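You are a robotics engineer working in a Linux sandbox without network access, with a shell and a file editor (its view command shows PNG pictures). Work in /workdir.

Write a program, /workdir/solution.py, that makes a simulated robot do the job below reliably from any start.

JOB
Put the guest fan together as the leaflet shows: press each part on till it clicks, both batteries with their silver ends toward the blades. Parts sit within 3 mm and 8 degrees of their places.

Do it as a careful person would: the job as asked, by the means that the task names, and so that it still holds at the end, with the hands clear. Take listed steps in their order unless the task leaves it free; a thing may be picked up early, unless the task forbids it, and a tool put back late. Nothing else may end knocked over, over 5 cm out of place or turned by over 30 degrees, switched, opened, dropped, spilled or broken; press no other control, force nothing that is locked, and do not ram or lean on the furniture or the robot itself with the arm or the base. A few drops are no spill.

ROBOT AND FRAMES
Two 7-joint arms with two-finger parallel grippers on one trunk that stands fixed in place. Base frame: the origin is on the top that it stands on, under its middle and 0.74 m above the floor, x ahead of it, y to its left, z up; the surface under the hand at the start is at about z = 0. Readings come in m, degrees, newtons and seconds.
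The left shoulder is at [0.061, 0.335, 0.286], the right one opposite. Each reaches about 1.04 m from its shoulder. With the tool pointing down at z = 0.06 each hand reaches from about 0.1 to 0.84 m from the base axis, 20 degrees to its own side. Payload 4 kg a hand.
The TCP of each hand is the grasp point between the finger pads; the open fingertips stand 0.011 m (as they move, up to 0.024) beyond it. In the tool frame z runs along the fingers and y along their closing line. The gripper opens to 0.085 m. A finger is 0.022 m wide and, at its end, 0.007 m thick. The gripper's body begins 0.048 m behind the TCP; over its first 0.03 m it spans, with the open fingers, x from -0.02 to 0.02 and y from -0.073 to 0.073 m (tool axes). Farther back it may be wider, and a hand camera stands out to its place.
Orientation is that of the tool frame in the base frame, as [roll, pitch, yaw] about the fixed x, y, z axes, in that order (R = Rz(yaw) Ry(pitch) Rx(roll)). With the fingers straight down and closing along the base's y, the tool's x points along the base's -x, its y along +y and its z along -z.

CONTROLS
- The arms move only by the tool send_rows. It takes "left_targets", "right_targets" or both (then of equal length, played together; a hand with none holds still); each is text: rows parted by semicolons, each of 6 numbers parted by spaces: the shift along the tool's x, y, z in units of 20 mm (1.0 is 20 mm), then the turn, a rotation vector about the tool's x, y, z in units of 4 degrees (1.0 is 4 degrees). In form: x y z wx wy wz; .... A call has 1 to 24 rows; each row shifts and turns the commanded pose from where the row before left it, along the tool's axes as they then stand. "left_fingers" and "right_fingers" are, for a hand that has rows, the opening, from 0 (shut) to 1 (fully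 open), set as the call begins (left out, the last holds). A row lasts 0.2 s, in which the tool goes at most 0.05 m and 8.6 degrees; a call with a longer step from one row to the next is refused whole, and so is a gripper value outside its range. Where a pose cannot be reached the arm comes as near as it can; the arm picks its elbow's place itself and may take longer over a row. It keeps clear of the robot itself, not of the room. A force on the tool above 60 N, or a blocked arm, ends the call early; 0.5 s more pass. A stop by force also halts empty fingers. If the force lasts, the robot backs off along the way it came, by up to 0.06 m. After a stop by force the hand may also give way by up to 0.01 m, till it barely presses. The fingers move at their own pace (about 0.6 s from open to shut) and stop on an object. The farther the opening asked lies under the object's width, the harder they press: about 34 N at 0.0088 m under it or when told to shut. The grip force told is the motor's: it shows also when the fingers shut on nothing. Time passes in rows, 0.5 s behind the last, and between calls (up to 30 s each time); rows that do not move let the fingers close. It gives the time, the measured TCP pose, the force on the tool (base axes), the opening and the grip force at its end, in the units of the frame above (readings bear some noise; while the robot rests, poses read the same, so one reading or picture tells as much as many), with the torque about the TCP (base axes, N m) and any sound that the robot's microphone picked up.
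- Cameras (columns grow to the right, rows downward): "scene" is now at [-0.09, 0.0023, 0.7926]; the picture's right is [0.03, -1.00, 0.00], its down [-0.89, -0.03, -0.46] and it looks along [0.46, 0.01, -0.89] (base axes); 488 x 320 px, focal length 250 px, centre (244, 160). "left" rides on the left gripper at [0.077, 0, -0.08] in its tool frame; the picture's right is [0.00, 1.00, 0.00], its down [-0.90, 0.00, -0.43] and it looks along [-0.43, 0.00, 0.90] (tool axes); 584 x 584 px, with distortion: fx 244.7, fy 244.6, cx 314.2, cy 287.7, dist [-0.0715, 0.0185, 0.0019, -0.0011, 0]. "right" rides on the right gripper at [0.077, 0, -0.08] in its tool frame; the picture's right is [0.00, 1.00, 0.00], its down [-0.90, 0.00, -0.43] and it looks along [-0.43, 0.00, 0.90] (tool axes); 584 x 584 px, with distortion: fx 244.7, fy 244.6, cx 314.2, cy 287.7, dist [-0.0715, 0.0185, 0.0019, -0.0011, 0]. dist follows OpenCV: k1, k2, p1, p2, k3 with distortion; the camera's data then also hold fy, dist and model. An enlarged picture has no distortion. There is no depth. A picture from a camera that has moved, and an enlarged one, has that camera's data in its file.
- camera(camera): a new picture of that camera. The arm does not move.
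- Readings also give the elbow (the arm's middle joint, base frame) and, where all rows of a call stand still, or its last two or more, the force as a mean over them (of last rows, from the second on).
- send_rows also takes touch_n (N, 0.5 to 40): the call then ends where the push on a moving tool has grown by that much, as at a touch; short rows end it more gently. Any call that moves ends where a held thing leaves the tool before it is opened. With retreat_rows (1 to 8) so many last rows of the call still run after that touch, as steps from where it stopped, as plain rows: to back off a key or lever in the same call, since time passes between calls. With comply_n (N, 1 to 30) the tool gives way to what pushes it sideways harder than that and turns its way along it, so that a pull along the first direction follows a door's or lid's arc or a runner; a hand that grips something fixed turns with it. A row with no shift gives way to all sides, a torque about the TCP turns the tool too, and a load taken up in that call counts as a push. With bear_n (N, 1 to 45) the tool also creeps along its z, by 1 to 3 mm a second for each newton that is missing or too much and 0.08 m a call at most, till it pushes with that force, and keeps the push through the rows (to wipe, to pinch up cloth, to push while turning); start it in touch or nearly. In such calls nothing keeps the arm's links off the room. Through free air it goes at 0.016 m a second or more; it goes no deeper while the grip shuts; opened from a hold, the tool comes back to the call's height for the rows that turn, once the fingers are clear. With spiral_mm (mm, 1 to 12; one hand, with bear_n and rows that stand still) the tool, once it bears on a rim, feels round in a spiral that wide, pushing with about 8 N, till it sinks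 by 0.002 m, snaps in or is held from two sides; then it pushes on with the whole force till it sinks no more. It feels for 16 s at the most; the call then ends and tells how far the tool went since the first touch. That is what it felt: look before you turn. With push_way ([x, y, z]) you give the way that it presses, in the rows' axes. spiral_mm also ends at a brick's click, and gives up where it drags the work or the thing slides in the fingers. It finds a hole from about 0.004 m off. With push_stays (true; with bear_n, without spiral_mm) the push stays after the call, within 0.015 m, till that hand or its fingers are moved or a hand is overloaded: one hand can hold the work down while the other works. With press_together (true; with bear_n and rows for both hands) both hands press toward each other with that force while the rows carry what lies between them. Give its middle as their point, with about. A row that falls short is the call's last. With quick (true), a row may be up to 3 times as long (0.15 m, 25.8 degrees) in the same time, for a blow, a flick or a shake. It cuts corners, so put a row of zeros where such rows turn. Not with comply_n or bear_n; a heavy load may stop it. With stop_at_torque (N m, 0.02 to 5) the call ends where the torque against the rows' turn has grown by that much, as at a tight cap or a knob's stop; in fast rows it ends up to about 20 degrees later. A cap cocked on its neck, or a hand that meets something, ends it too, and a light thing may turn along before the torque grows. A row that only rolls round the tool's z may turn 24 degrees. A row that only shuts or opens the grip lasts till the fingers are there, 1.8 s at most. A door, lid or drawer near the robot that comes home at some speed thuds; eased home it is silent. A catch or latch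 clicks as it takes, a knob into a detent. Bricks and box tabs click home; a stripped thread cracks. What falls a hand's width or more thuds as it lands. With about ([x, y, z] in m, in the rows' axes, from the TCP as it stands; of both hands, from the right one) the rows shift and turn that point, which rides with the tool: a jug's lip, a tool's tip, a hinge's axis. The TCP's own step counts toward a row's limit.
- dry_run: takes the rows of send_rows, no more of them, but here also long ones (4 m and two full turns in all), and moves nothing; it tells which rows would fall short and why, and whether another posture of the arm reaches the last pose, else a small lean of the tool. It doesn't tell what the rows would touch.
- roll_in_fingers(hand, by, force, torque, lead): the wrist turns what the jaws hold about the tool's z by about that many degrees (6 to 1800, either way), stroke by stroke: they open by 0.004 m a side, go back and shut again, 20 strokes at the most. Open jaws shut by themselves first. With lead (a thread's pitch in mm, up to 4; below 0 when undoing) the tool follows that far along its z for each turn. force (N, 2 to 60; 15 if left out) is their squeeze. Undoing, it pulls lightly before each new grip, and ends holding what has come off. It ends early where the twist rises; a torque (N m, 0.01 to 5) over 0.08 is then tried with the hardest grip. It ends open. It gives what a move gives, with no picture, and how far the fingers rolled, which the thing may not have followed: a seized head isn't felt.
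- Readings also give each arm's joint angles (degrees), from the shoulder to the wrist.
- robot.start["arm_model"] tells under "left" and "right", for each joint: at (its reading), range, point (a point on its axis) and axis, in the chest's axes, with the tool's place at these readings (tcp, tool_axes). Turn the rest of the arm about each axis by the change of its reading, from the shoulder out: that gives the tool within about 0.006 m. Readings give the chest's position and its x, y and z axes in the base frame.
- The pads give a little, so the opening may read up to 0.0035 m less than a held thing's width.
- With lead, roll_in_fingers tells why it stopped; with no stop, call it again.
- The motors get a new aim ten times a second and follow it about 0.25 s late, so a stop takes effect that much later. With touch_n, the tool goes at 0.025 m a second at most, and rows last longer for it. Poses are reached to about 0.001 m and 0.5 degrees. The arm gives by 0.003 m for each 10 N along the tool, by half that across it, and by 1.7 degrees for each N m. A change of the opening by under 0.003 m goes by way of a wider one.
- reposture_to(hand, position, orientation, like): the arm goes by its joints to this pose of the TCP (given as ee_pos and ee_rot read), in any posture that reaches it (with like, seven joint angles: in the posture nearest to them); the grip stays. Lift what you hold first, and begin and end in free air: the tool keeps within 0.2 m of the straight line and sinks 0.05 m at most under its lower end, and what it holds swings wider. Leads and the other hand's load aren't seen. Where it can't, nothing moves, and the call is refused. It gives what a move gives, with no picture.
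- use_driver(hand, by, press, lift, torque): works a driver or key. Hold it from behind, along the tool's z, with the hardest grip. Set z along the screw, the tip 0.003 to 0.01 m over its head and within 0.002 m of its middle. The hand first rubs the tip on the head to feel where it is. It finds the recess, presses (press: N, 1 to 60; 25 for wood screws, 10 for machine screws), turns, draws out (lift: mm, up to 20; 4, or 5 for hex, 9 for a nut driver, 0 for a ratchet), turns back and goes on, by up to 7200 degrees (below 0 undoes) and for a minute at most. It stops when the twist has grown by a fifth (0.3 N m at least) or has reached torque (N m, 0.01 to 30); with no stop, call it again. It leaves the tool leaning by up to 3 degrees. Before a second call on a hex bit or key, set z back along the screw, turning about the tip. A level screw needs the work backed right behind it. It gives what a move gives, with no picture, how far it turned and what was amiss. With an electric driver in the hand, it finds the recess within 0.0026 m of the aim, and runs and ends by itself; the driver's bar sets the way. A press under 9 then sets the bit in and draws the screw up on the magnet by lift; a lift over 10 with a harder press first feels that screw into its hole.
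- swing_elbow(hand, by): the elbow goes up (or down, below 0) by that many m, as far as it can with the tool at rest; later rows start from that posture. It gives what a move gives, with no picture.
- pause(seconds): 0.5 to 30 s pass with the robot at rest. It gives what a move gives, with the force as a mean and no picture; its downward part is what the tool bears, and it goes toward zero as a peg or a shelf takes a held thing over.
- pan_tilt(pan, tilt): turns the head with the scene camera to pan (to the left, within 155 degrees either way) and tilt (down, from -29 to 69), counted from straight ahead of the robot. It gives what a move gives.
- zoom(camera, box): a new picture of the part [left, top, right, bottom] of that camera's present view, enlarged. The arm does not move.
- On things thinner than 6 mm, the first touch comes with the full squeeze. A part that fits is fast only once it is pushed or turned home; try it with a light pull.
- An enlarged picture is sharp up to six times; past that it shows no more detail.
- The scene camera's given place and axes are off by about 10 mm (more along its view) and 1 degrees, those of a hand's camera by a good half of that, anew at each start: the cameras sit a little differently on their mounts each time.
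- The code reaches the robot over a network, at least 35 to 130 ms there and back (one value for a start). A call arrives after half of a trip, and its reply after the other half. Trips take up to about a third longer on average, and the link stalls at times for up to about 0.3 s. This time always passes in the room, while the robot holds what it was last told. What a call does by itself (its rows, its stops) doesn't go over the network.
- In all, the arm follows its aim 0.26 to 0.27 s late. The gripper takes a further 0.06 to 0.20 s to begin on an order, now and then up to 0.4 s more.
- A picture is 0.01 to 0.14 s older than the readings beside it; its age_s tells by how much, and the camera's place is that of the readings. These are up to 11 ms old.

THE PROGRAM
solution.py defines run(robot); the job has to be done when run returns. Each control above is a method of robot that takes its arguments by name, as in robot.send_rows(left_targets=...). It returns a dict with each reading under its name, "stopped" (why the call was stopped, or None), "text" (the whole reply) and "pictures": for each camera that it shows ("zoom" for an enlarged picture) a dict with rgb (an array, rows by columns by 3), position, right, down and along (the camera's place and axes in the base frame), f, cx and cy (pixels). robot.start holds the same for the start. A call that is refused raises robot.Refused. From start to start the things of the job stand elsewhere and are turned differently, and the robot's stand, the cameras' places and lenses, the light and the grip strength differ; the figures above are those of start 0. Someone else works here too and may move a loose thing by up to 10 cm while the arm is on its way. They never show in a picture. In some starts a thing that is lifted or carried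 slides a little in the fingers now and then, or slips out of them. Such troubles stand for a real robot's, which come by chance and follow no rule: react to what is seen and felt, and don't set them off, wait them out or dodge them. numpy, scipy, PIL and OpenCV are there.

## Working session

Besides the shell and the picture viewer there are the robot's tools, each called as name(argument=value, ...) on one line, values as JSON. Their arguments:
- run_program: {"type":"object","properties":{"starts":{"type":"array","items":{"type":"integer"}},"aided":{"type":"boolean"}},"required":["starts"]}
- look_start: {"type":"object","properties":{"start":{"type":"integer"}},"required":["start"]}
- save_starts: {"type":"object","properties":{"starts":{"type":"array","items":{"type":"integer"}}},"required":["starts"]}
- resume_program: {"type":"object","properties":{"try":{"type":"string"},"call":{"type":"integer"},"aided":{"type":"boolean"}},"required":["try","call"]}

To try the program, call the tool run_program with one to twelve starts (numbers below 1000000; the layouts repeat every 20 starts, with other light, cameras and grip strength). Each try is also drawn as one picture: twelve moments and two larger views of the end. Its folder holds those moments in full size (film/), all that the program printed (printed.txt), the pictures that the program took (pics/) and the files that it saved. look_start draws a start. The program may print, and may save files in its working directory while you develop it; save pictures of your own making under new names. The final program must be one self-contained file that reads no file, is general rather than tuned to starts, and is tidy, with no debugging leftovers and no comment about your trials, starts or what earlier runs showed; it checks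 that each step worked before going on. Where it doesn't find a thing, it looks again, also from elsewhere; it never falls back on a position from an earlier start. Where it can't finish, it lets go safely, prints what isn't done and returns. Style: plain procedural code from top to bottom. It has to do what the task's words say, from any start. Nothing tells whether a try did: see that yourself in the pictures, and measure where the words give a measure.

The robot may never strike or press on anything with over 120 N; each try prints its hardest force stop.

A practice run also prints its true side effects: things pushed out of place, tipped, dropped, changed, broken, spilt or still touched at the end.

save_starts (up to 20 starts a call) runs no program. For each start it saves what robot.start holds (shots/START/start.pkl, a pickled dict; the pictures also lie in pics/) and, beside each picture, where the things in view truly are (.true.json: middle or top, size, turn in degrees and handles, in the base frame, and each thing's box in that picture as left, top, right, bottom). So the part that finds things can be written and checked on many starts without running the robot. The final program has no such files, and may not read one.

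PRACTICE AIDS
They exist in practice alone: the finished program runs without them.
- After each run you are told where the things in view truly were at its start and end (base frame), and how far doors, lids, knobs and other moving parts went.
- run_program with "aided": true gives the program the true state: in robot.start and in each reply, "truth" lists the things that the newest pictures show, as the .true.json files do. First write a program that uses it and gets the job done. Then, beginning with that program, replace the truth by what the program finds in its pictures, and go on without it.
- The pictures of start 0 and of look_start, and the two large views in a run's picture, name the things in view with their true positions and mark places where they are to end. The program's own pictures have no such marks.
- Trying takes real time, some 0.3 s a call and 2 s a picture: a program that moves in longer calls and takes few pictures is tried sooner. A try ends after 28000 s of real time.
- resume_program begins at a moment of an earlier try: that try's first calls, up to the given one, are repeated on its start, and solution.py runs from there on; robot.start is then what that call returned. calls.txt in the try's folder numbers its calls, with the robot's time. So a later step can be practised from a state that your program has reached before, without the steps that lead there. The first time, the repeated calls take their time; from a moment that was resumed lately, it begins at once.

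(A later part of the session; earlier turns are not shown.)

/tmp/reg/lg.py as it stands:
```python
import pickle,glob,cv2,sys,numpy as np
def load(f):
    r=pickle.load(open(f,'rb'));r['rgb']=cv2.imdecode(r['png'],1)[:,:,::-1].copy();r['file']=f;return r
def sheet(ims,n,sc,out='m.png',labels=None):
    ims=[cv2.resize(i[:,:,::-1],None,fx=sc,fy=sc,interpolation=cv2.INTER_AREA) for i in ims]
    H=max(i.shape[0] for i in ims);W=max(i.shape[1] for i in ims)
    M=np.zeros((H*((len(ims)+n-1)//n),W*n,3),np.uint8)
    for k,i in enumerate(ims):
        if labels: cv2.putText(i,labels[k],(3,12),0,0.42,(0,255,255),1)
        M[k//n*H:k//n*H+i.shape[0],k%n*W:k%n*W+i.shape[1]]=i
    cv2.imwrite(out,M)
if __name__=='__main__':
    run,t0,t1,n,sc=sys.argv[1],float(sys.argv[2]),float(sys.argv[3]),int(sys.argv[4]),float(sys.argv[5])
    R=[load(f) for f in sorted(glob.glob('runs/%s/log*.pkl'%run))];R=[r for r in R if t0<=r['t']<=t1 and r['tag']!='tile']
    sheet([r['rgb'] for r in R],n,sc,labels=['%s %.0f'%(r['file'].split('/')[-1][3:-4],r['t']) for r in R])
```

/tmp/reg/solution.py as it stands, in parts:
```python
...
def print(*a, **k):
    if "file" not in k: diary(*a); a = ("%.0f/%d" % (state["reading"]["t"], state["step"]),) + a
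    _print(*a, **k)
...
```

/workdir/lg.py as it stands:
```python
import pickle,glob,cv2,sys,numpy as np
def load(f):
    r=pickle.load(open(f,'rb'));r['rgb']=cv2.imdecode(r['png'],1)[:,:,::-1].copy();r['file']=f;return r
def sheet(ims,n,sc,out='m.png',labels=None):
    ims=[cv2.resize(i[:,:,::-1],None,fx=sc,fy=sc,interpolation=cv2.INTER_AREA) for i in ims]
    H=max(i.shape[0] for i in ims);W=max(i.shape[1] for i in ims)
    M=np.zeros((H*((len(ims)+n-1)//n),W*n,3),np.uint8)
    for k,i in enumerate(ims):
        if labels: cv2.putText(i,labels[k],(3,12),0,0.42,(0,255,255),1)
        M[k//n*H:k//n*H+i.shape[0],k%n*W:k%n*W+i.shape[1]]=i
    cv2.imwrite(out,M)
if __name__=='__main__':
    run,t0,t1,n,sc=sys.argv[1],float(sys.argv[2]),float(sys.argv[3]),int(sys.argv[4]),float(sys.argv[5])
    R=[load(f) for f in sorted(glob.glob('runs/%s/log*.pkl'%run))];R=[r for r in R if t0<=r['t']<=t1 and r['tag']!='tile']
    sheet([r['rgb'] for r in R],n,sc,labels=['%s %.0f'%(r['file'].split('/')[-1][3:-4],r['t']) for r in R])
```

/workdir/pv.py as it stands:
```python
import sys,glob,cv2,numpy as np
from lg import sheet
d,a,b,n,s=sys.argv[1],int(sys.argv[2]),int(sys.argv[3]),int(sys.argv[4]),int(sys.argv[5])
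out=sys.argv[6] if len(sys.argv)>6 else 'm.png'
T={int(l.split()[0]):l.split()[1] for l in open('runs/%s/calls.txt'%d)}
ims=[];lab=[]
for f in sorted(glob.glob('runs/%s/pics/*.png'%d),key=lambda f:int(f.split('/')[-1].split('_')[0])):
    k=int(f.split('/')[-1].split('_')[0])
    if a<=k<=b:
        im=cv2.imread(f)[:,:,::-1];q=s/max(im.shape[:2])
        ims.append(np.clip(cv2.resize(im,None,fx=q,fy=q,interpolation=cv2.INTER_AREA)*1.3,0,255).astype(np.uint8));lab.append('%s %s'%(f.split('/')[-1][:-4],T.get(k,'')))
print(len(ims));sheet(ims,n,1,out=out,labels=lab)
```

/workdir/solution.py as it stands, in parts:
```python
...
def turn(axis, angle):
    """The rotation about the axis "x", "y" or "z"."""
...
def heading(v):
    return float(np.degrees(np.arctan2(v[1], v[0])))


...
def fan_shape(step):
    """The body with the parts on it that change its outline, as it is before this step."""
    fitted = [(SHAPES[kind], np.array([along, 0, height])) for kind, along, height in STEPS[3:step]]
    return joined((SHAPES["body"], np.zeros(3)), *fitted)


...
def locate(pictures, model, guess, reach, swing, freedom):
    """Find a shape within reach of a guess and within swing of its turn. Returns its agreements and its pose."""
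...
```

```bash
cd /workdir && sed -n 205,448p solution.py
```

```text
def working_strain(hand, pose):
    """The strain of coming down to this pose from above."""
    return max(strain(hand, pose), strain(hand, raised(pose, 0.065)))


# ---------------------------------------------------------------- moving

def call(control, **arguments):
    reply = getattr(state["robot"], control)(**arguments)
    if "left_ee_pos" in reply:
        state["reading"] = reply
    sounds = " ".join(line for line in reply["text"].splitlines() if line.startswith("heard"))
    state["clicked"] |= "snap" in sounds or "click" in sounds
    state["came_loose"] |= "pop" in sounds
    return reply


def reading(hand, name):
    return state["reading"][hand + "_" + name]


def measured(hand, reply=None):
    reply = reply or state["reading"]
    return np.array(reply[hand + "_ee_pos"], float), Rotation.from_euler("xyz", reply[hand + "_ee_rot"], degrees=True).as_matrix()


def rows_through(start, poses, step):
    """The rows that lead from start through poses, and the pose that each row ends at."""
    rows, ends = [], []
    p, R = start
    for goal, axes in poses:
        twist = Rotation.from_matrix(R.T @ axes).as_rotvec()
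        count = int(max(1, np.ceil(np.linalg.norm(goal - p) / step), np.ceil(np.degrees(np.linalg.norm(twist)) / 8.4)))
        shift, part_turn = (goal - p) / count, Rotation.from_rotvec(twist / count).as_matrix()
        for _ in range(count):
            rows.append(np.r_[R.T @ shift / 0.02, np.degrees(twist) / count / 4])
            p, R = p + shift, R @ part_turn
            ends.append((p, R))
    return rows, ends


def follow(hand, poses, step=0.04, opening=None, rest=0, again=True, **options):
    """Send the hand through poses. Returns whether a touch ended it; any other stop is trouble."""
    rows, ends = rows_through(state["aim"][hand], poses, step)
    rows, ends = rows + [np.zeros(6)] * rest, ends + ends[-1:] * rest
    if opening is not None:
        options[hand + "_fingers"] = float(np.clip(opening / FULL_OPENING, 0, 1))
    state["parked"][hand], fell_short = False, False
    for first in range(0, len(rows), 24):
        before = state["aim"][hand][0]
        text = "; ".join(" ".join("%.4f" % v for v in row) for row in rows[first:first + 24])
        reply = call("send_rows", **{hand + "_targets": text}, **options)
        p, R = state["aim"][hand] = ends[first:first + 24][-1]
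        fell_short |= "out of reach" in reply["text"]
        if reply["stopped"] and "as was asked" in reply["stopped"]:
            way = unit(p - before)
            state["aim"][hand] = measured(hand) if fell_short else (before + way * ((measured(hand)[0] - before) @ way), R)
            return True
        if reply["stopped"]:
            state["aim"][hand] = measured(hand)
            raise Trouble(reply["stopped"])
    if fell_short:
        state["aim"][hand] = measured(hand)
    return fell_short and again and follow(hand, poses[-1:], step, rest=rest, again=False, **options)


def move(hand, poses, **options):
    """Move through free air; the aim is kept in step with where the hand really goes."""
    if follow(hand, poses, **options):
        raise Trouble("the %s hand touched something on its way" % hand)
    (p, R), (at, axes) = state["aim"][hand], measured(hand)
    off = Rotation.from_matrix(R.T @ axes).as_rotvec()
    state["aim"][hand] = (p + 0.3 * (at - p), R @ Rotation.from_rotvec(0.3 * off).as_matrix())


def set_fingers(hand, opening):
    follow(hand, [state["aim"][hand]], opening=opening, rest=4)


def settle(hand, pose, within=0.0004, tries=10):
    """Nudge the hand till its fingertips really stand where this pose has them. Returns how far off they are."""
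    tips = [0, 0, 0.024]
    for attempt in range(tries + 1):
        off = placed(pose, tips) - placed(measured(hand), tips)
        if np.linalg.norm(off * [1, 1, 0.6]) < within * (1 + attempt / 14) or attempt == tries:
            break
        if np.linalg.norm(off) > 0.006 or abs(reading(hand, "wrist_force")[2]) > 6:
            raise Trouble("the %s hand does not get to its place" % hand)
        follow(hand, [(state["aim"][hand][0] + 0.55 * off, state["aim"][hand][1])])
    return float(np.linalg.norm(off[:2]))


def route(hand, start, goal, bow=0.0):
    """Poses from start to goal, bowed to the left, that do not wind the wrist up and keep off the shoulder and the leaflet."""
    wrists = [wrist_from_shoulder(hand, pose) for pose in (start, goal)]
    swing = wrist_twist(hand, goal) - wrist_twist(hand, start) + wrap(heading(wrists[1]) - heading(wrists[0]))
    rest = Rotation.from_matrix(start[1].T @ turn("z", -swing) @ goal[1]).as_rotvec()
    least_span = min([0.32] + [np.hypot(*wrist[:2]) for wrist in wrists])
    least_gap = min(0.03, leaflet_gap(start), leaflet_gap(goal))
    way = goal[0] - start[0]
    count = int(max(np.hypot(np.linalg.norm(way), 3 * bow) / 0.024, np.hypot(swing, np.degrees(np.linalg.norm(rest))) / 8)) + 1
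    poses = []
    for share in np.arange(1, count) / count:
        p = start[0] + share * way + bow * np.sin(np.pi * share) * unit(np.cross(UP, way))
        R = turn("z", share * swing) @ start[1] @ Rotation.from_rotvec(share * rest).as_matrix()
        outwards = wrist_from_shoulder(hand, (p, R)) * [1, 1, 0]
        p = p + unit(outwards) * max(0.0, least_span - np.linalg.norm(outwards))
        while leaflet_gap((p, R)) < least_gap:
            p = p - 0.004 * state["leaflet"][1][:, 0]
        poses.append((p, R))
    return poses + [goal]


def fly(hand, poses, rest=0, **options):
    """Move through poses leg by leg, and between the legs bring the elbow back on top if it has swung to a side."""
    leg = []
    for number, pose in enumerate(poses, 1):
        leg.append(pose)
        turned = state["aim"][hand][1].T @ pose[1]
        if number < len(poses) and turned[2, 2] > 0.96 and turned[0, 0] > 0.4:
            continue
        move(hand, leg, rest=rest * (number == len(poses)), **options)
        leg, elbow = [], np.array(reading(hand, "elbow"))
        aside = SIDE[hand] * (elbow - SHOULDER[hand]) @ towards(heading(wrist_from_shoulder(hand, pose)) + 90)
        if abs(aside) > 0.16 or aside > 0.05 and SIDE[hand] * elbow[1] > 0.42:
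            call("swing_elbow", hand=hand, by=0.3)
            move(hand, [pose], rest=rest * (number == len(poses)))


def park_pose(hand):
    out = 10.0 * SIDE[hand]
    R = tool_axes(out + 180, 30)
    return SHOULDER[hand] + 0.28 * towards(out) + 0.49 * UP + HAND_LENGTH * R[:, 2], R


def aloft(hand, pose, height):
    """An easy pose at this height, more or less over the given one."""
    outwards = (pose[0] - SHOULDER[hand]) * [1, 1, 0]
    p = SHOULDER[hand] + unit(outwards) * np.clip(np.linalg.norm(outwards), 0.33, 0.56)
    return np.array([min(p[0], 0.42), p[1], height]), tool_axes(heading(outwards) + 180, 10)


def lift_to(hand, height):
    pose = state["aim"][hand]
    if pose[0][2] < height:
        move(hand, [raised(pose, height - pose[0][2])], step=0.02)


def park(hand):
    """Take the hand out of the way of the other one and of the scene camera."""
    if state["parked"][hand]:
        return
    lift_to(hand, 0.11)
    pose = state["aim"][hand]
    if pose[0][2] < 0.3:
        fly(hand, route(hand, pose, aloft(hand, pose, 0.2)))
    lift_to(hand, 0.38)
    goal = park_pose(hand)
    call("reposture_to", hand=hand, position=goal[0].tolist(), like=upright_posture(hand, goal),
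         orientation=Rotation.from_matrix(goal[1]).as_euler("xyz", degrees=True).tolist())
    state["aim"][hand], state["parked"][hand] = measured(hand), True


def travel(hand, goal, **options):
    """Bring the hand to a pose above the things on the table, with the other hand out of the way."""
    park(HANDS[1 - HANDS.index(hand)])
    start, poses = state["aim"][hand], []
    if state["parked"][hand]:
        poses = route(hand, start, aloft(hand, goal, 0.3))
        start = poses[-1]
    fly(hand, poses + (clear_route if state["held"] else route)(hand, start, goal), **options)


# ---------------------------------------------------------------- pictures

def project(picture, points):
    """Pixels of points in the base frame."""
    d = points - picture["position"]
    depth = np.maximum(d @ picture["along"], 1e-3)
    x, y = d @ picture["right"] / depth, d @ picture["down"] / depth
    if "dist" in picture:
        k1, k2, p1, p2, k3 = picture["dist"]
        r2 = np.minimum(x * x + y * y, 4.0)
        g = 1 + k1 * r2 + k2 * r2 ** 2 + k3 * r2 ** 3
        x, y = x * g + 2 * p1 * x * y + p2 * (r2 + 2 * x * x), y * g + p1 * (r2 + 2 * y * y) + 2 * p2 * x * y
    return np.stack([picture["cx"] + picture["f"] * x, picture["cy"] + picture.get("fy", picture["f"]) * y], -1)


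def camera_axes(picture):
    return np.c_[picture["right"], picture["down"], picture["along"]]


def with_pose(picture, position, axes):
    return dict(picture, position=position, right=axes[:, 0], down=axes[:, 1], along=axes[:, 2])


def corrected(picture, mount):
    """The picture with its camera shifted and turned by the error of its mount."""
    axes = camera_axes(picture)
    return with_pose(picture, picture["position"] + axes @ mount[:3], axes @ Rotation.from_rotvec(mount[3:6]).as_matrix())


def enlarge(camera, view, points):
    """An enlarged picture of that camera that holds these points."""
    height, width = view["rgb"].shape[:2]
    pixels = project(view, points)
    low, high = pixels.min(0), pixels.max(0)
    half = np.clip((high - low) / 2, 8, [width / 2, height / 2])
    middle = np.clip((low + high) / 2, half, [width, height] - half)
    box = [int(round(v)) for v in np.r_[middle - half, middle + half]]
    return call("zoom", camera=camera, box=box)["pictures"]["zoom"]


def ray_to_plane(picture, pixel, height):
    """The point at this height that a pixel of an enlarged picture shows."""
    ray = camera_axes(picture) @ [(pixel[0] - picture["cx"]) / picture["f"], (pixel[1] - picture["cy"]) / picture["f"], 1]
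    return picture["position"] + ray * (height - picture["position"][2]) / ray[2]


def camera_in_tool(hand):
    start = state["robot"].start
    view = start["pictures"][hand]
    return chain(inverse(measured(hand, start)), (view["position"], camera_axes(view)))


def on_hand(hand, picture):
    """A picture of the hand's camera with its true place, the tool's pose, and the fingers that stand in the way."""
    tool = chain((picture["position"], camera_axes(picture)), inverse(camera_in_tool(hand)))
    return dict(corrected(picture, state["mounts"].get(hand, np.zeros(6))), tool=tool,
                in_front=[(tool, finger_planes(reading(hand, "gripper_width")))])


def hand_view(hand, tool):
    """The hand's camera as it stands with the tool at this pose, without taking a picture."""
    return on_hand(hand, with_pose(state["robot"].start["pictures"][hand], *chain(tool, camera_in_tool(hand))))


def close_up(hand, points, margin):
    """An enlarged picture by the hand's camera of these points and of a margin round them."""
    around = np.concatenate([points + margin * towards(angle) for angle in range(0, 360, 45)])
    return on_hand(hand, enlarge(hand, hand_view(hand, measured(hand)), around))


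# ---------------------------------------------------------------- shapes
```

```bash
cd /workdir && sed -n 584,760p solution.py; sed -n 1001,1134p solution.py
```

```text
def fan_shape(step):
    """The body with the parts on it that change its outline, as it is before this step."""
    fitted = [(SHAPES[kind], np.array([along, 0, height])) for kind, along, height in STEPS[3:step]]
    return joined((SHAPES["body"], np.zeros(3)), *fitted)


def finger_planes(opening):
    """The convex solids of the two fingers and of the gripper's body, in the tool frame, with a little to spare."""
    tip, inner = 1000 * fingertip(opening) + 0.6, 500 * opening - 0.3
    pad = [(12, inner, tip), (12, inner + 9, tip), (13, inner, tip - 40), (13, inner + 20, tip - 40), (12, inner + 17, tip - 8)]
    link = [(15, inner + 2, tip - 36), (15, inner + 30, tip - 30), (21, 10, -60), (21, 75, -60)]
    solids = [[(s * x, side * y, z) for x, y, z in piece for s in (1, -1)] for piece in (pad, link) for side in (1, -1)]
    solids.append([(x, y, z) for x in (-38, 38) for y in (-45, 45) for z in (-47, -120)])
    return [ConvexHull(np.array(solid) / 1000).equations for solid in solids]


def behind(eye, points, solids):
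    """Which points are hidden from the eye by these convex solids."""
    hidden = np.zeros(len(points), bool)
    for planes in solids:
        at_eye, at_point = planes[:, :3] @ eye + planes[:, 3] + 1e-4, points @ planes[:, :3].T + planes[:, 3] + 1e-4
        crossing = at_eye / np.where(abs(at_eye - at_point) < 1e-12, 1e-12, at_eye - at_point)
        enter = np.where(at_point < at_eye, crossing, 0).max(1)
        leave = np.where(at_point < at_eye, 1, np.where(at_eye > 0, -1, crossing)).min(1)
        hidden |= np.maximum(enter, 0) < np.minimum(leave, 1)
    return hidden


def contour(picture, model, pose):
    """The points of a shape at which the picture should show an edge, their pixels and the normals there."""
    eye = placed(inverse(pose), picture["position"])
    facing = (model["faces"] * (eye - model["points"])[:, None]).sum(2) > 0
    shown = np.flatnonzero((facing[:, 0] != facing[:, 1]) | facing[:, 0] & model["sharp"])
    shown = shown[~behind(eye, model["points"][shown], model["planes"])]
    for frame, solids in picture.get("in_front", []):
        shown = shown[~behind(placed(inverse(frame), picture["position"]), placed(chain(inverse(frame), pose), model["points"][shown]), solids)]
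    points = model["points"][shown]
    pixels = project(picture, placed(pose, points))
    ways = project(picture, placed(pose, points + 1e-4 * model["ways"][shown])) - pixels
    normals = ways[:, ::-1] * [1, -1] / np.maximum(np.linalg.norm(ways, axis=1), 1e-9)[:, None]
    inside = (pixels > 3).all(1) & (pixels < np.array(picture["rgb"].shape[1::-1]) - 4).all(1)
    return points[inside], pixels[inside], normals[inside]


# ---------------------------------------------------------------- fitting shapes to pictures

def pixels_per_metre(picture, point):
    return picture["f"] / ((point - picture["position"]) @ picture["along"])


def resampled(picture, point, size):
    """The picture with pixels of at least this size at that point, and with the tensor of its colour gradients."""
    factor = min(1.0, round(1 / (size * pixels_per_metre(picture, point)), 1)) or 0.1
    cache = picture.setdefault("cache", {})
    if factor not in cache:
        rgb = cv2.resize(picture["rgb"].astype(np.float32), None, fx=factor, fy=factor, interpolation=cv2.INTER_AREA)
        shade = cv2.GaussianBlur(np.log(rgb + 12), (0, 0), 0.9)
        gx, gy = (cv2.Sobel(shade, cv2.CV_32F, *order, scale=1 / 8) for order in ((1, 0), (0, 1)))
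        tensor = np.stack([(gx * gx - gy * gy).sum(2), 2 * (gx * gy).sum(2)], -1)
        grain = np.sqrt(np.percentile((gx * gx + gy * gy).sum(2)[rgb.max(2) > 0], 35))
        cache[factor] = dict(rgb=rgb, tensor=tensor, faint=2.5 * grain + 0.006, f=picture["f"] * factor, fy=picture["f"] * factor,
                             cx=(picture["cx"] + 0.5) * factor - 0.5, cy=(picture["cy"] + 0.5) * factor - 0.5)
    return dict(picture, **cache[factor])


def edge_strength(picture, tensor, normals):
    """From 0 to 1: how clear an edge with these normals is where the gradients' tensor has these values."""
    nx, ny = normals[..., 0], normals[..., 1]
    across = np.sqrt(np.maximum(tensor[..., 0] * (nx * nx - ny * ny) + tensor[..., 1] * 2 * nx * ny, 0))
    return across / (across + picture["faint"])


def edge_maps(picture, tensor):
    """How clear an edge is at each pixel, for each of twelve directions."""
    return [edge_strength(picture, tensor, towards(angle).astype(np.float32)) for angle in range(0, 180, 15)]


def bordered(tensor, width):
    return np.pad(tensor, ((width, width), (width, width), (0, 0)))


def shift_scores(maps, pixels, normals, radius):
    """For each shift within radius, how well these points lie on edges. The maps have a border of that radius."""
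    total = np.zeros((2 * radius + 1, 2 * radius + 1), np.float32)
    bins = np.round(np.degrees(np.arctan2(normals[:, 1], normals[:, 0])) / 15).astype(int) % 12
    for (column, row), k in zip(np.round(pixels).astype(int).tolist(), bins.tolist()):
        total += maps[k][row:row + 2 * radius + 1, column:column + 2 * radius + 1]
    return total / max(len(pixels), 20)


def search(picture, model, pose, reach, turns=(0,), size=0.0005):
    """How well a shape at best lies on edges, within reach on the table and with one of these turns, and its pose there."""
    middle = placed(pose, model["points"].mean(0))
    picture = resampled(picture, middle, size)
    trials = [(middle + turn("z", angle) @ (pose[0] - middle), turn("z", angle) @ pose[1]) for angle in turns]
    trials = [(trial,) + contour(picture, model, trial)[1:] for trial in trials]
    everywhere = np.round(np.concatenate([pixels for _, pixels, _ in trials])).astype(int)
    if not len(everywhere):
        return 0.0, pose
    radius = int(np.ceil(reach * pixels_per_metre(picture, middle)))
    low, high = everywhere.min(0), everywhere.max(0) + 2 * radius + 1
    maps = edge_maps(picture, bordered(picture["tensor"], radius)[low[1]:high[1], low[0]:high[0]])
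    best = (0.0, pose)
    for trial, pixels, normals in trials:
        _, score, _, shift = cv2.minMaxLoc(shift_scores(maps, np.round(pixels) - low, normals, radius))
        if score > best[0]:
            moved = ray_to_plane(picture, project(picture, middle) + shift - radius, middle[2])
            best = (score, (trial[0] + moved - middle, trial[1]))
    return best


def nearest_edges(picture, pixels, normals, window):
    """For each pixel the offset along its normal to the best edge near by, and how clear that edge is."""
    offsets = np.arange(-window - 0.5, window + 0.75, 0.5)
    samples = (pixels[:, None] + normals[:, None] * offsets[None, :, None]).astype(np.float32)
    tensor = cv2.remap(picture["tensor"], samples[..., 0], samples[..., 1], cv2.INTER_CUBIC)
    strength = edge_strength(picture, tensor, normals[:, None])
    left, here, right = strength[:, :-2], strength[:, 1:-1], strength[:, 2:]
    peaks = here * ((here >= left) & (here > right))
    best = (peaks * (1 - 0.4 * (offsets[1:-1] / window) ** 2)).argmax(1)
    left, here, right, peaks = (a[np.arange(len(best)), best] for a in (left, here, right, peaks))
    return offsets[1:-1][best] + np.clip(0.25 * (right - left) / np.maximum(2 * here - left - right, 1e-6), -0.25, 0.25), peaks


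def displaced(pose, change, frame=None):
    """The pose shifted and turned (in radians) along and about the axes of a frame, or else its own."""
    frame = pose if frame is None else frame
    return chain(chain(frame, (change[:3], Rotation.from_rotvec(change[3:]).as_matrix())), chain(inverse(frame), pose))


def refine(pictures, model, pose, freedom, frame=None, size=0.00018):
    """Draw a shape onto the edges of these pictures. Returns its pose and, for each picture, how well it agrees.

    freedom: how far the pose may be off along and about the axes of the frame, in m and degrees.
    """
    spread = np.array(freedom, float) * [1, 1, 1, np.pi / 180, np.pi / 180, np.pi / 180]
    change = np.zeros(6)
    for coarseness, window in ((2, 4), (2, 2.5), (1, 4), (1, 2.5), (1, 2)):
        now, rows, misses, weights, agreement = displaced(pose, change, frame), [], [], [], []
        for picture in pictures:
            picture = resampled(picture, pose[0], size * coarseness)
            points, pixels, normals = contour(picture, model, now)
            if len(points) < 12:
                agreement.append(0.0)
                continue
            offsets, clarity = nearest_edges(picture, pixels, normals, window)
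            nudged = [project(picture, placed(displaced(pose, change + 1e-5 * axis, frame), points)) for axis in np.eye(6)]
            rows.append(np.stack([((other - pixels) * normals).sum(1) / 1e-5 for other in nudged], 1) * spread)
            misses.append(offsets)
            weights.append(clarity ** 2)
            agreement.append(float(np.mean(np.clip(2.5 * clarity - 0.6, 0, 1) * np.exp(-(offsets / 1.5) ** 2))))
        if not rows:
            break
        rows, misses, weights = np.concatenate(rows), np.concatenate(misses), np.concatenate(weights)
        so_far, step = change / np.maximum(spread, 1e-12), np.zeros(6)
        for _ in range(6):
            weighted = rows.T * 0.15 * weights / (1 + ((misses - rows @ step) / (0.35 * window)) ** 2) ** 2
            step = np.linalg.solve(weighted @ rows + np.eye(6), weighted @ misses - so_far)
        change = change + step * spread
    return displaced(pose, change, frame), agreement


def locate(pictures, model, guess, reach, swing, freedom):
    """Find a shape within reach of a guess and within swing of its turn. Returns its agreements and its pose."""
    extent = np.linalg.norm(model["points"] - model["points"].mean(0), axis=1).max()
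    pose = guess
    for size in (0.001, 0.0004):
        step = 1.5 * np.degrees(size / extent)
        count = int(np.ceil(swing / step))
        pose = search(pictures[-1], model, pose, reach, np.arange(-count, count + 1) * step, size)[1]
        reach, swing = min(reach, 0.004), min(swing, step)
    pose, agreement = refine(pictures, model, pose, freedom)
    return agreement, pose


# ---------------------------------------------------------------- finding things on the table

def look(hand, kind, pose, margin):
    picture = close_up(hand, placed(pose, SHAPES[kind]["points"][::7]), margin)
    return picture


def on_rim(kind, pose):
    """Whether a part at this pose reaches over the rim of a tray."""
    foot = placed(pose, FOOTPRINTS[kind])
    beyond = [(abs(placed(inverse(tray), foot)[:, :2]) - TRAY_HALF).max(1) for tray in trays()]
    return any(distances.min() < -0.008 and distances.max() > 0.003 for distances in beyond)


def lies_well(kind, pose):
    """Whether a part at this pose stands upright on the bare table or on a tray's floor."""
    return tilt_of(pose) < 6 and abs(pose[0][2] - floor_at(pose[0])) < 0.006 and not on_rim(kind, pose) \
        and np.linalg.norm((pose[0] - state["body"][0])[:2]) > 0.052


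def level_guesses(picture, guess):
    """The poses on the table or on a tray's floor that look from this camera as the guess does."""
    floors = {floor_at(guess[0] + 0.02 * towards(angle)) for angle in range(0, 360, 45)} if len(trays()) == 2 else (0.0, TRAY_FLOOR)
    return [(ray_to_plane(picture, project(picture, guess[0]), height), turn("z", heading(guess[1][:, 0]))) for height in floors]


def measure_part(kind, guess, picture):
    """The pose of a loose part that stands near the guess."""
    swing = {"rotor": 5, "battery": 8, "cover": 4}.get(kind, 0)
    fits = [locate([picture], SHAPES[kind], start, 0.028, swing, [0.002, 0.002, 0.0003, 0, 0, swing / 2]) for start in level_guesses(picture, guess)]
    (agreement,), pose = max(fits, key=lambda fit: fit[0][0] - 10 * abs(fit[1][0][2] - guess[0][2]))
    if agreement < 0.45:
        state["mistaken"].append((kind, guess[0]))
        raise Trouble("the %s is not where it was" % kind)
    if kind == "battery" and silver_end_first(picture, pose)[1][:, 0] @ pose[1][:, 0] < 0:
        raise Trouble("the battery lies the other way round")
    return pose


def confirm_part(kind, guess, pictures):
    """A loose part's exact pose from these pictures, the last of them taken from just over it."""
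    if len(pictures) > 1:
        freedom = [0.002, 0.002, 0.0003, 0, 0, kind in ("rotor", "battery", "cover")]
        fits = [refine(pictures, SHAPES[kind], start, freedom) for start in level_guesses(pictures[0], guess)]
    else:
        fits = [refine(pictures, SHAPES[kind], guess, [0.001, 0.001, 0.0003, 0, 0, 0], (guess[0], np.eye(3)))]
    pose, agreement = max(fits, key=lambda fit: sum(fit[1]) - 20 * abs(fit[0][0][2] - guess[0][2]))
    if agreement[-1] < 0.28:
        raise Trouble("the %s is no longer where it was" % kind)
    return pose


def held_model_pose(tool):
    """Where the held part's shape lies with the tool at this pose."""
    return spun(chain(tool, state["held"]["in_hand"]), -state["held"]["spin"])


def past_held(picture):
    """The picture with the held part among the things that stand in the way."""
    if state["held"]:
        picture["in_front"].append((held_model_pose(picture["tool"]), SHAPES[state["held"]["kind"]]["planes"]))
    return picture


def viewpoint(hand, tool):
    """A pose near this one, and turned like it, from which the hand's camera sees much of the fan."""
    model, points, choices = fan_shape(state["step"]), obstacles(), []
    seat = np.array([STEPS[state["step"]][1], 0, 0])
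    camera_side = heading(tool[1][:, 0])
    for distance, side in [(0.0, 0)] + [(distance, side) for distance in (0.045, 0.085, 0.125) for side in range(0, 360, 30)]:
        pose = (tool[0] + distance * towards(camera_side + side), tool[1])
        seen = contour(past_held(hand_view(hand, pose)), model, state["body"])[0]
        cost = strain(hand, pose) + 8 * distance
        if state["held"]:
            legs = [between(state["aim"][hand], pose, 12), between(pose, tool, 8)]
            cost += 6 * exposure(legs[0], points) + 12 * exposure(legs[1], points) + 4 * (tallest_under(pose, points) > 0)
        choices.append((np.exp(-np.linalg.norm(seen - seat, axis=1) / 0.15).sum(), cost, pose))
    most = max(choice[0] for choice in choices) + 1
    return min(choices, key=lambda choice: choice[1] - 15 * choice[0] / most)[2]


def measure_body(hand, tool):
    """Look at the fan from near this pose of the hand and find just where it lies."""
    travel(hand, viewpoint(hand, tool), rest=2)
    model = fan_shape(state["step"])
    picture = past_held(close_up(hand, placed(state["body"], model["points"][::20]), 0.02))
    agreement, pose = locate([picture], model, state["body"], 0.03, 5, [0.002, 0.002, 0, 0, 0, 1])
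    if agreement[0] < 0.33:
        state["mistaken"].append(("body", state["body"][0]))
        raise Trouble("the fan is not where it was")
    state["body"] = pose


def measure_seat(hand):
    """Measure the fan once more round the present seat, from the very pose in which the hand is about to work there."""
    seat = seat_of(state["step"])
    picture = past_held(close_up(hand, seat[0][None], 0.055))
    pose, (agreement,) = refine([picture], fan_shape(state["step"]), state["body"], [0.0015, 0.0015, 0, 0, 0, 0.4], seat)
    if agreement > 0.45 and apart(pose, state["body"]) < 0.003:
        state["body"] = pose


def cap_on_stem(hand):
    """Whether the switch cap is on its stem, as far as the hand's camera can tell from where it is."""
    top = placed(seat_of(state["step"]), circle(0.003, PARTS["switch cap"]["height"] + 0.001, 12))
    picture = close_up(hand, top, 0.07)
    for frame, solids in picture["in_front"] + [(state["body"], fan_shape(state["step"])["planes"])]:
        top = top[~behind(placed(inverse(frame), picture["position"]), placed(inverse(frame), top), solids)]
    return len(top) < 6 or sampled(picture, colour_masks(picture)["reddish"], top).mean() > 0.4


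def check_held(hand):
    """Make sure that the part still sits in the fingers as it did, and measure just how."""
    held = state["held"]
    kind, model = held["kind"], SHAPES[held["kind"]]
    if not holding(hand):
        raise Trouble("the %s is no longer held" % kind)
    picture = close_up(hand, placed(held_model_pose(measured(hand)), model["points"][::7]), 0.01)
    tool = picture["tool"]
    expected, pads = spun(chain(tool, held["as_gripped"]), -held["spin"]), (placed(tool, [0, 0, 0.018]), tool[1])
    freedom = [0.002, 0.001, 0.0005, 0.5, 2, 1.5 * (kind == "rotor")]
    starts = [expected] + [search(picture, model, expected, reach)[1] for reach in (0.002, 0.012)]
    fits = [refine([picture], model, start, freedom, pads) for start in starts]
    pose, (agreement,) = max(fits, key=lambda fit: fit[1][0] - 10 * np.linalg.norm(fit[0][0] - expected[0]))
    in_hand = chain(inverse(tool), spun(pose, held["spin"]))
    first = held.setdefault("first_seen", in_hand)
    askew = not -0.004 < reading(hand, "gripper_width") - held["grip"]["width"] < 0.003
    crept = np.linalg.norm(in_hand[0] - first[0]) > (0.0035 if kind == "cover" else 0.0015)
    if askew or crept or agreement < 0.3 or np.linalg.norm(pose[0] - expected[0]) > 0.004:
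        held["in_hand"] = raised(held["as_gripped"], 0.006 * (first is not in_hand))
        raise Trouble("the %s has slid in the fingers" % kind)
    held["in_hand"] = in_hand


# ---------------------------------------------------------------- finding a part that has fallen
```

```bash
cd /workdir && python pv.py 070_start284 425 600 8 190 m2.png
```

```text
48
```

View /workdir/m2.png

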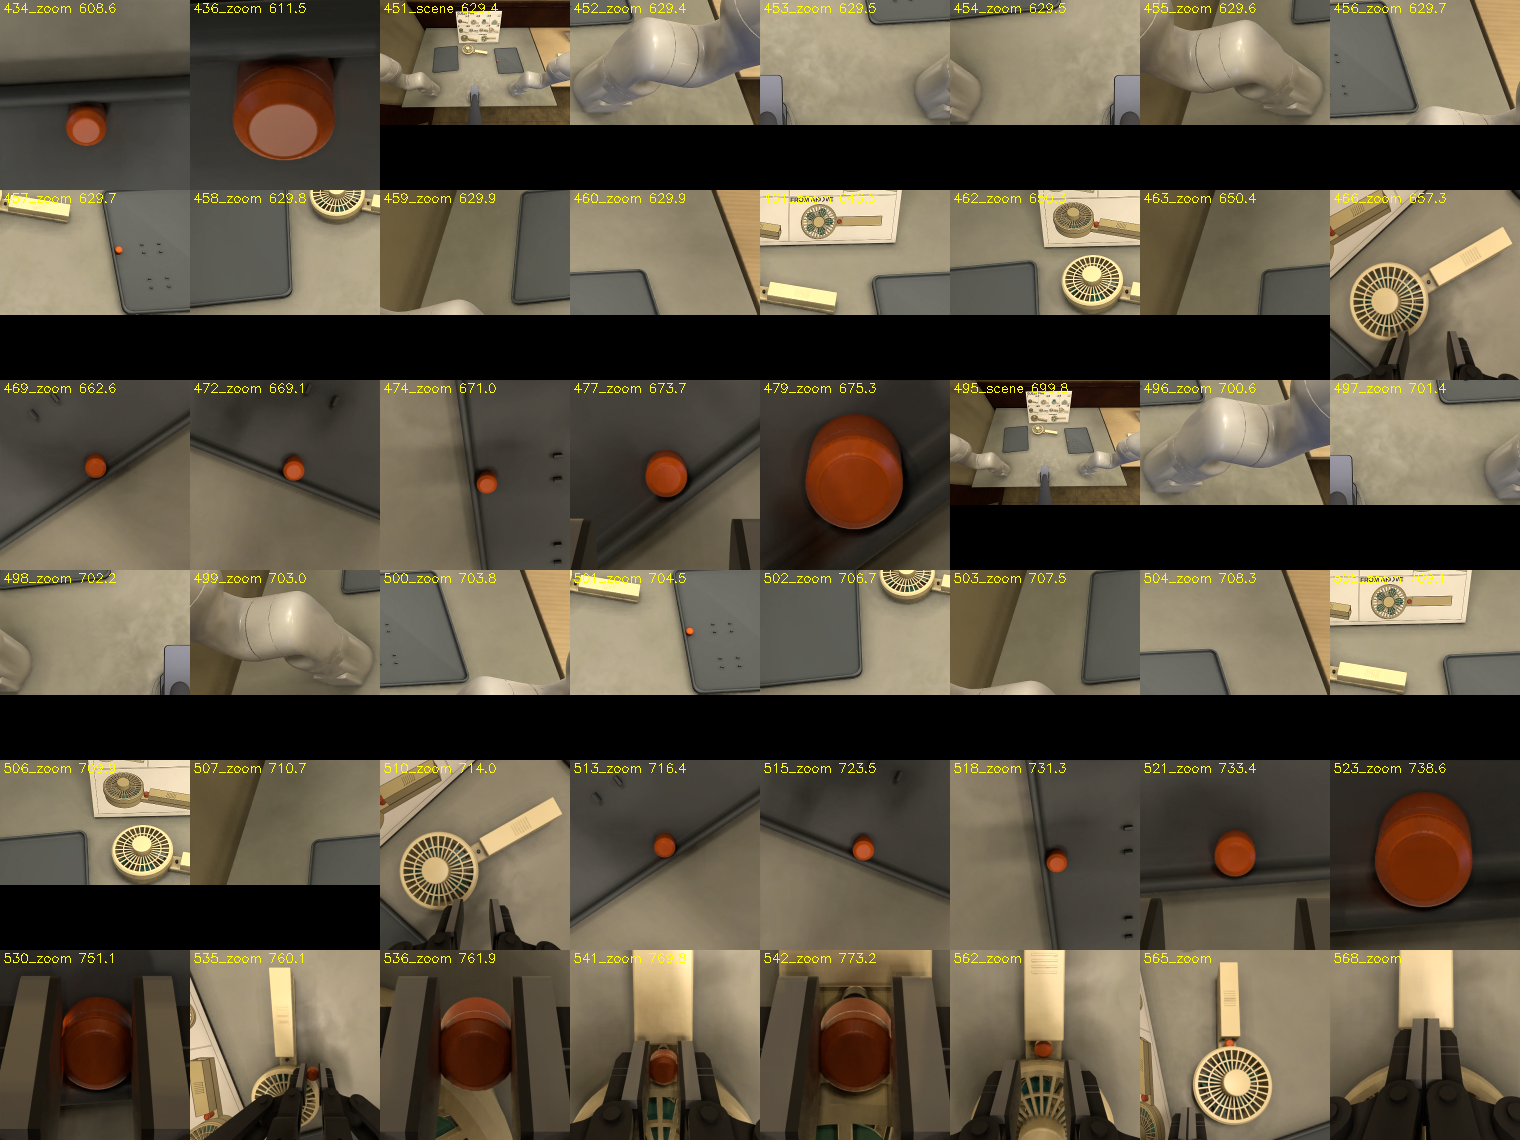

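```bash
cd /workdir && cat runs/070_start288/pics/558_zoom.json; echo; cat > b288.py <<'E'
import json,cv2,numpy as np,sys
import solution as S
def pic(n):
    d=json.load(open('runs/070_start288/pics/%03d_zoom.json'%n))
    p={k:(np.array(v,float) if isinstance(v,list) else v) for k,v in d.items()}
    p['rgb']=cv2.imread('runs/070_start288/pics/%03d_zoom.png'%n)[:,:,::-1].copy()
    return p
guess=(np.array([0.342,0.053,0.0]),S.turn('z',-79))
for n,step in ((388,3),(433,4),(468,4),(512,5),(558,6),(607,6),(746,6),(765,6)):
    p=pic(n)
    for st in sorted({step,max(3,step-1)}):
        a,pose=S.locate([p],S.fan_shape(st),guess,0.04,14,[0.002,0.002,0,0,0,1])
        print(n,st,np.round(a,2),np.round(pose[0],4),round(S.heading(pose[1][:,0]),1))
E
python b288.py
```

```text
{"position": [0.2625, -0.0089, 0.1731], "right": [0.9952, 0.0982, 0.0], "down": [0.0883, -0.8957, 0.4359], "along": [0.0428, -0.4337, -0.9], "f": 227.8, "cx": 271.0, "cy": 289.9, "age_s": 0.024}
388 3 [0.52] [0.3487 0.0545 0.    ] -84.7
433 3 [0.48] [0.3457 0.0567 0.    ] -83.6
433 4 [0.46] [ 0.3462  0.0568 -0.    ] -83.7
468 3 [0.37] [0.3526 0.0585 0.    ] -87.0
468 4 [0.49] [ 0.3456  0.0557 -0.    ] -84.4
512 4 [0.45] [ 0.3467  0.0544 -0.    ] -84.6
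512 5 [0.47] [0.3469 0.0549 0.    ] -84.7
558 5 [0.47] [0.3339 0.0503 0.    ] -83.0
558 6 [0.49] [0.3339 0.0502 0.    ] -83.1
607 5 [0.61] [0.3365 0.0509 0.    ] -77.4
607 6 [0.62] [ 0.3366  0.0508 -0.    ] -77.5
746 5 [0.49] [0.3465 0.06   0.    ] -72.9
746 6 [0.46] [ 0.3468  0.0628 -0.    ] -73.4
765 5 [0.44] [0.3448 0.0528 0.    ] -73.3
765 6 [0.43] [0.3448 0.0529 0.    ] -73.4
```

```bash
cd /workdir && python pv.py 070_start288 558 626 4 420 m.png; for n in 552 558 559 563 564 575 587 607 612 613 626 646; do echo $n $(cat runs/070_start288/pics/${n}_zoom.json); done
```

```text
11
552 {"position": [0.4771, -0.4137, 0.1151], "right": [-0.9664, -0.2569, -0.0023], "down": [-0.2323, 0.8699, 0.4351], "along": [-0.1098, 0.421, -0.9004], "f": 550.1, "cx": 323.4, "cy": 217.2, "age_s": 0.025}
558 {"position": [0.2625, -0.0089, 0.1731], "right": [0.9952, 0.0982, 0.0], "down": [0.0883, -0.8957, 0.4359], "along": [0.0428, -0.4337, -0.9], "f": 227.8, "cx": 271.0, "cy": 289.9, "age_s": 0.024}
559 {"position": [0.2626, -0.0089, 0.1731], "right": [0.9952, 0.0977, 0.0001], "down": [0.0878, -0.8957, 0.4359], "along": [0.0428, -0.4338, -0.9], "f": 547.9, "cx": 323.4, "cy": 216.3, "age_s": 0.026}
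563 {"position": [0.3483, -0.0061, 0.1465], "right": [0.9951, 0.0989, 0.0017], "down": [0.0906, -0.9175, 0.3872], "along": [0.0399, -0.3851, -0.922], "f": 797.1, "cx": 329.2, "cy": 229.5, "age_s": 0.051}
564 {"position": [0.3482, -0.0061, 0.1465], "right": [0.9951, 0.0989, 0.0016], "down": [0.0906, -0.9175, 0.3872], "along": [0.0398, -0.3852, -0.922], "f": 538.9, "cx": 321.7, "cy": 208.2, "age_s": 0.053}
575 {"position": [0.3455, -0.0019, 0.1403], "right": [0.9956, 0.0933, -0.0033], "down": [0.0856, -0.8983, 0.4308], "along": [0.0372, -0.4293, -0.9024], "f": 548.1, "cx": 317.6, "cy": 213.9, "age_s": 0.049}
587 {"position": [0.3475, -0.0019, 0.1417], "right": [0.9957, 0.0933, -0.0031], "down": [0.0856, -0.8979, 0.4318], "along": [0.0376, -0.4301, -0.902], "f": 541.6, "cx": 317.3, "cy": 225.3, "age_s": 0.035}
607 {"position": [0.3034, -0.0066, 0.1745], "right": [0.9956, 0.0929, -0.0025], "down": [0.085, -0.8978, 0.4321], "along": [0.0379, -0.4304, -0.9018], "f": 227.7, "cx": 271.1, "cy": 289.9, "age_s": 0.03}
612 {"position": [0.3518, -0.0057, 0.1463], "right": [0.9837, 0.1797, 0.0032], "down": [0.1648, -0.9092, 0.3824], "along": [0.0717, -0.3757, -0.924], "f": 802.0, "cx": 324.3, "cy": 220.8, "age_s": 0.052}
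613 {"position": [0.3518, -0.0057, 0.1463], "right": [0.9837, 0.1797, 0.0032], "down": [0.1648, -0.9092, 0.3825], "along": [0.0717, -0.3757, -0.924], "f": 538.9, "cx": 321.7, "cy": 208.2, "age_s": 0.038}
626 {"position": [0.352, -0.0046, 0.1427], "right": [0.9827, 0.185, 0.0014], "down": [0.1663, -0.8862, 0.4324], "along": [0.0813, -0.4247, -0.9017], "f": 539.7, "cx": 318.3, "cy": 231.4, "age_s": 0.037}
646 {"position": [0.3507, 0.0001, 0.1417], "right": [0.983, 0.1838, -0.003], "down": [0.1669, -0.8854, 0.4339], "along": [0.0772, -0.427, -0.9009], "f": 548.1, "cx": 317.6, "cy": 216.2, "age_s": 0.045}
```

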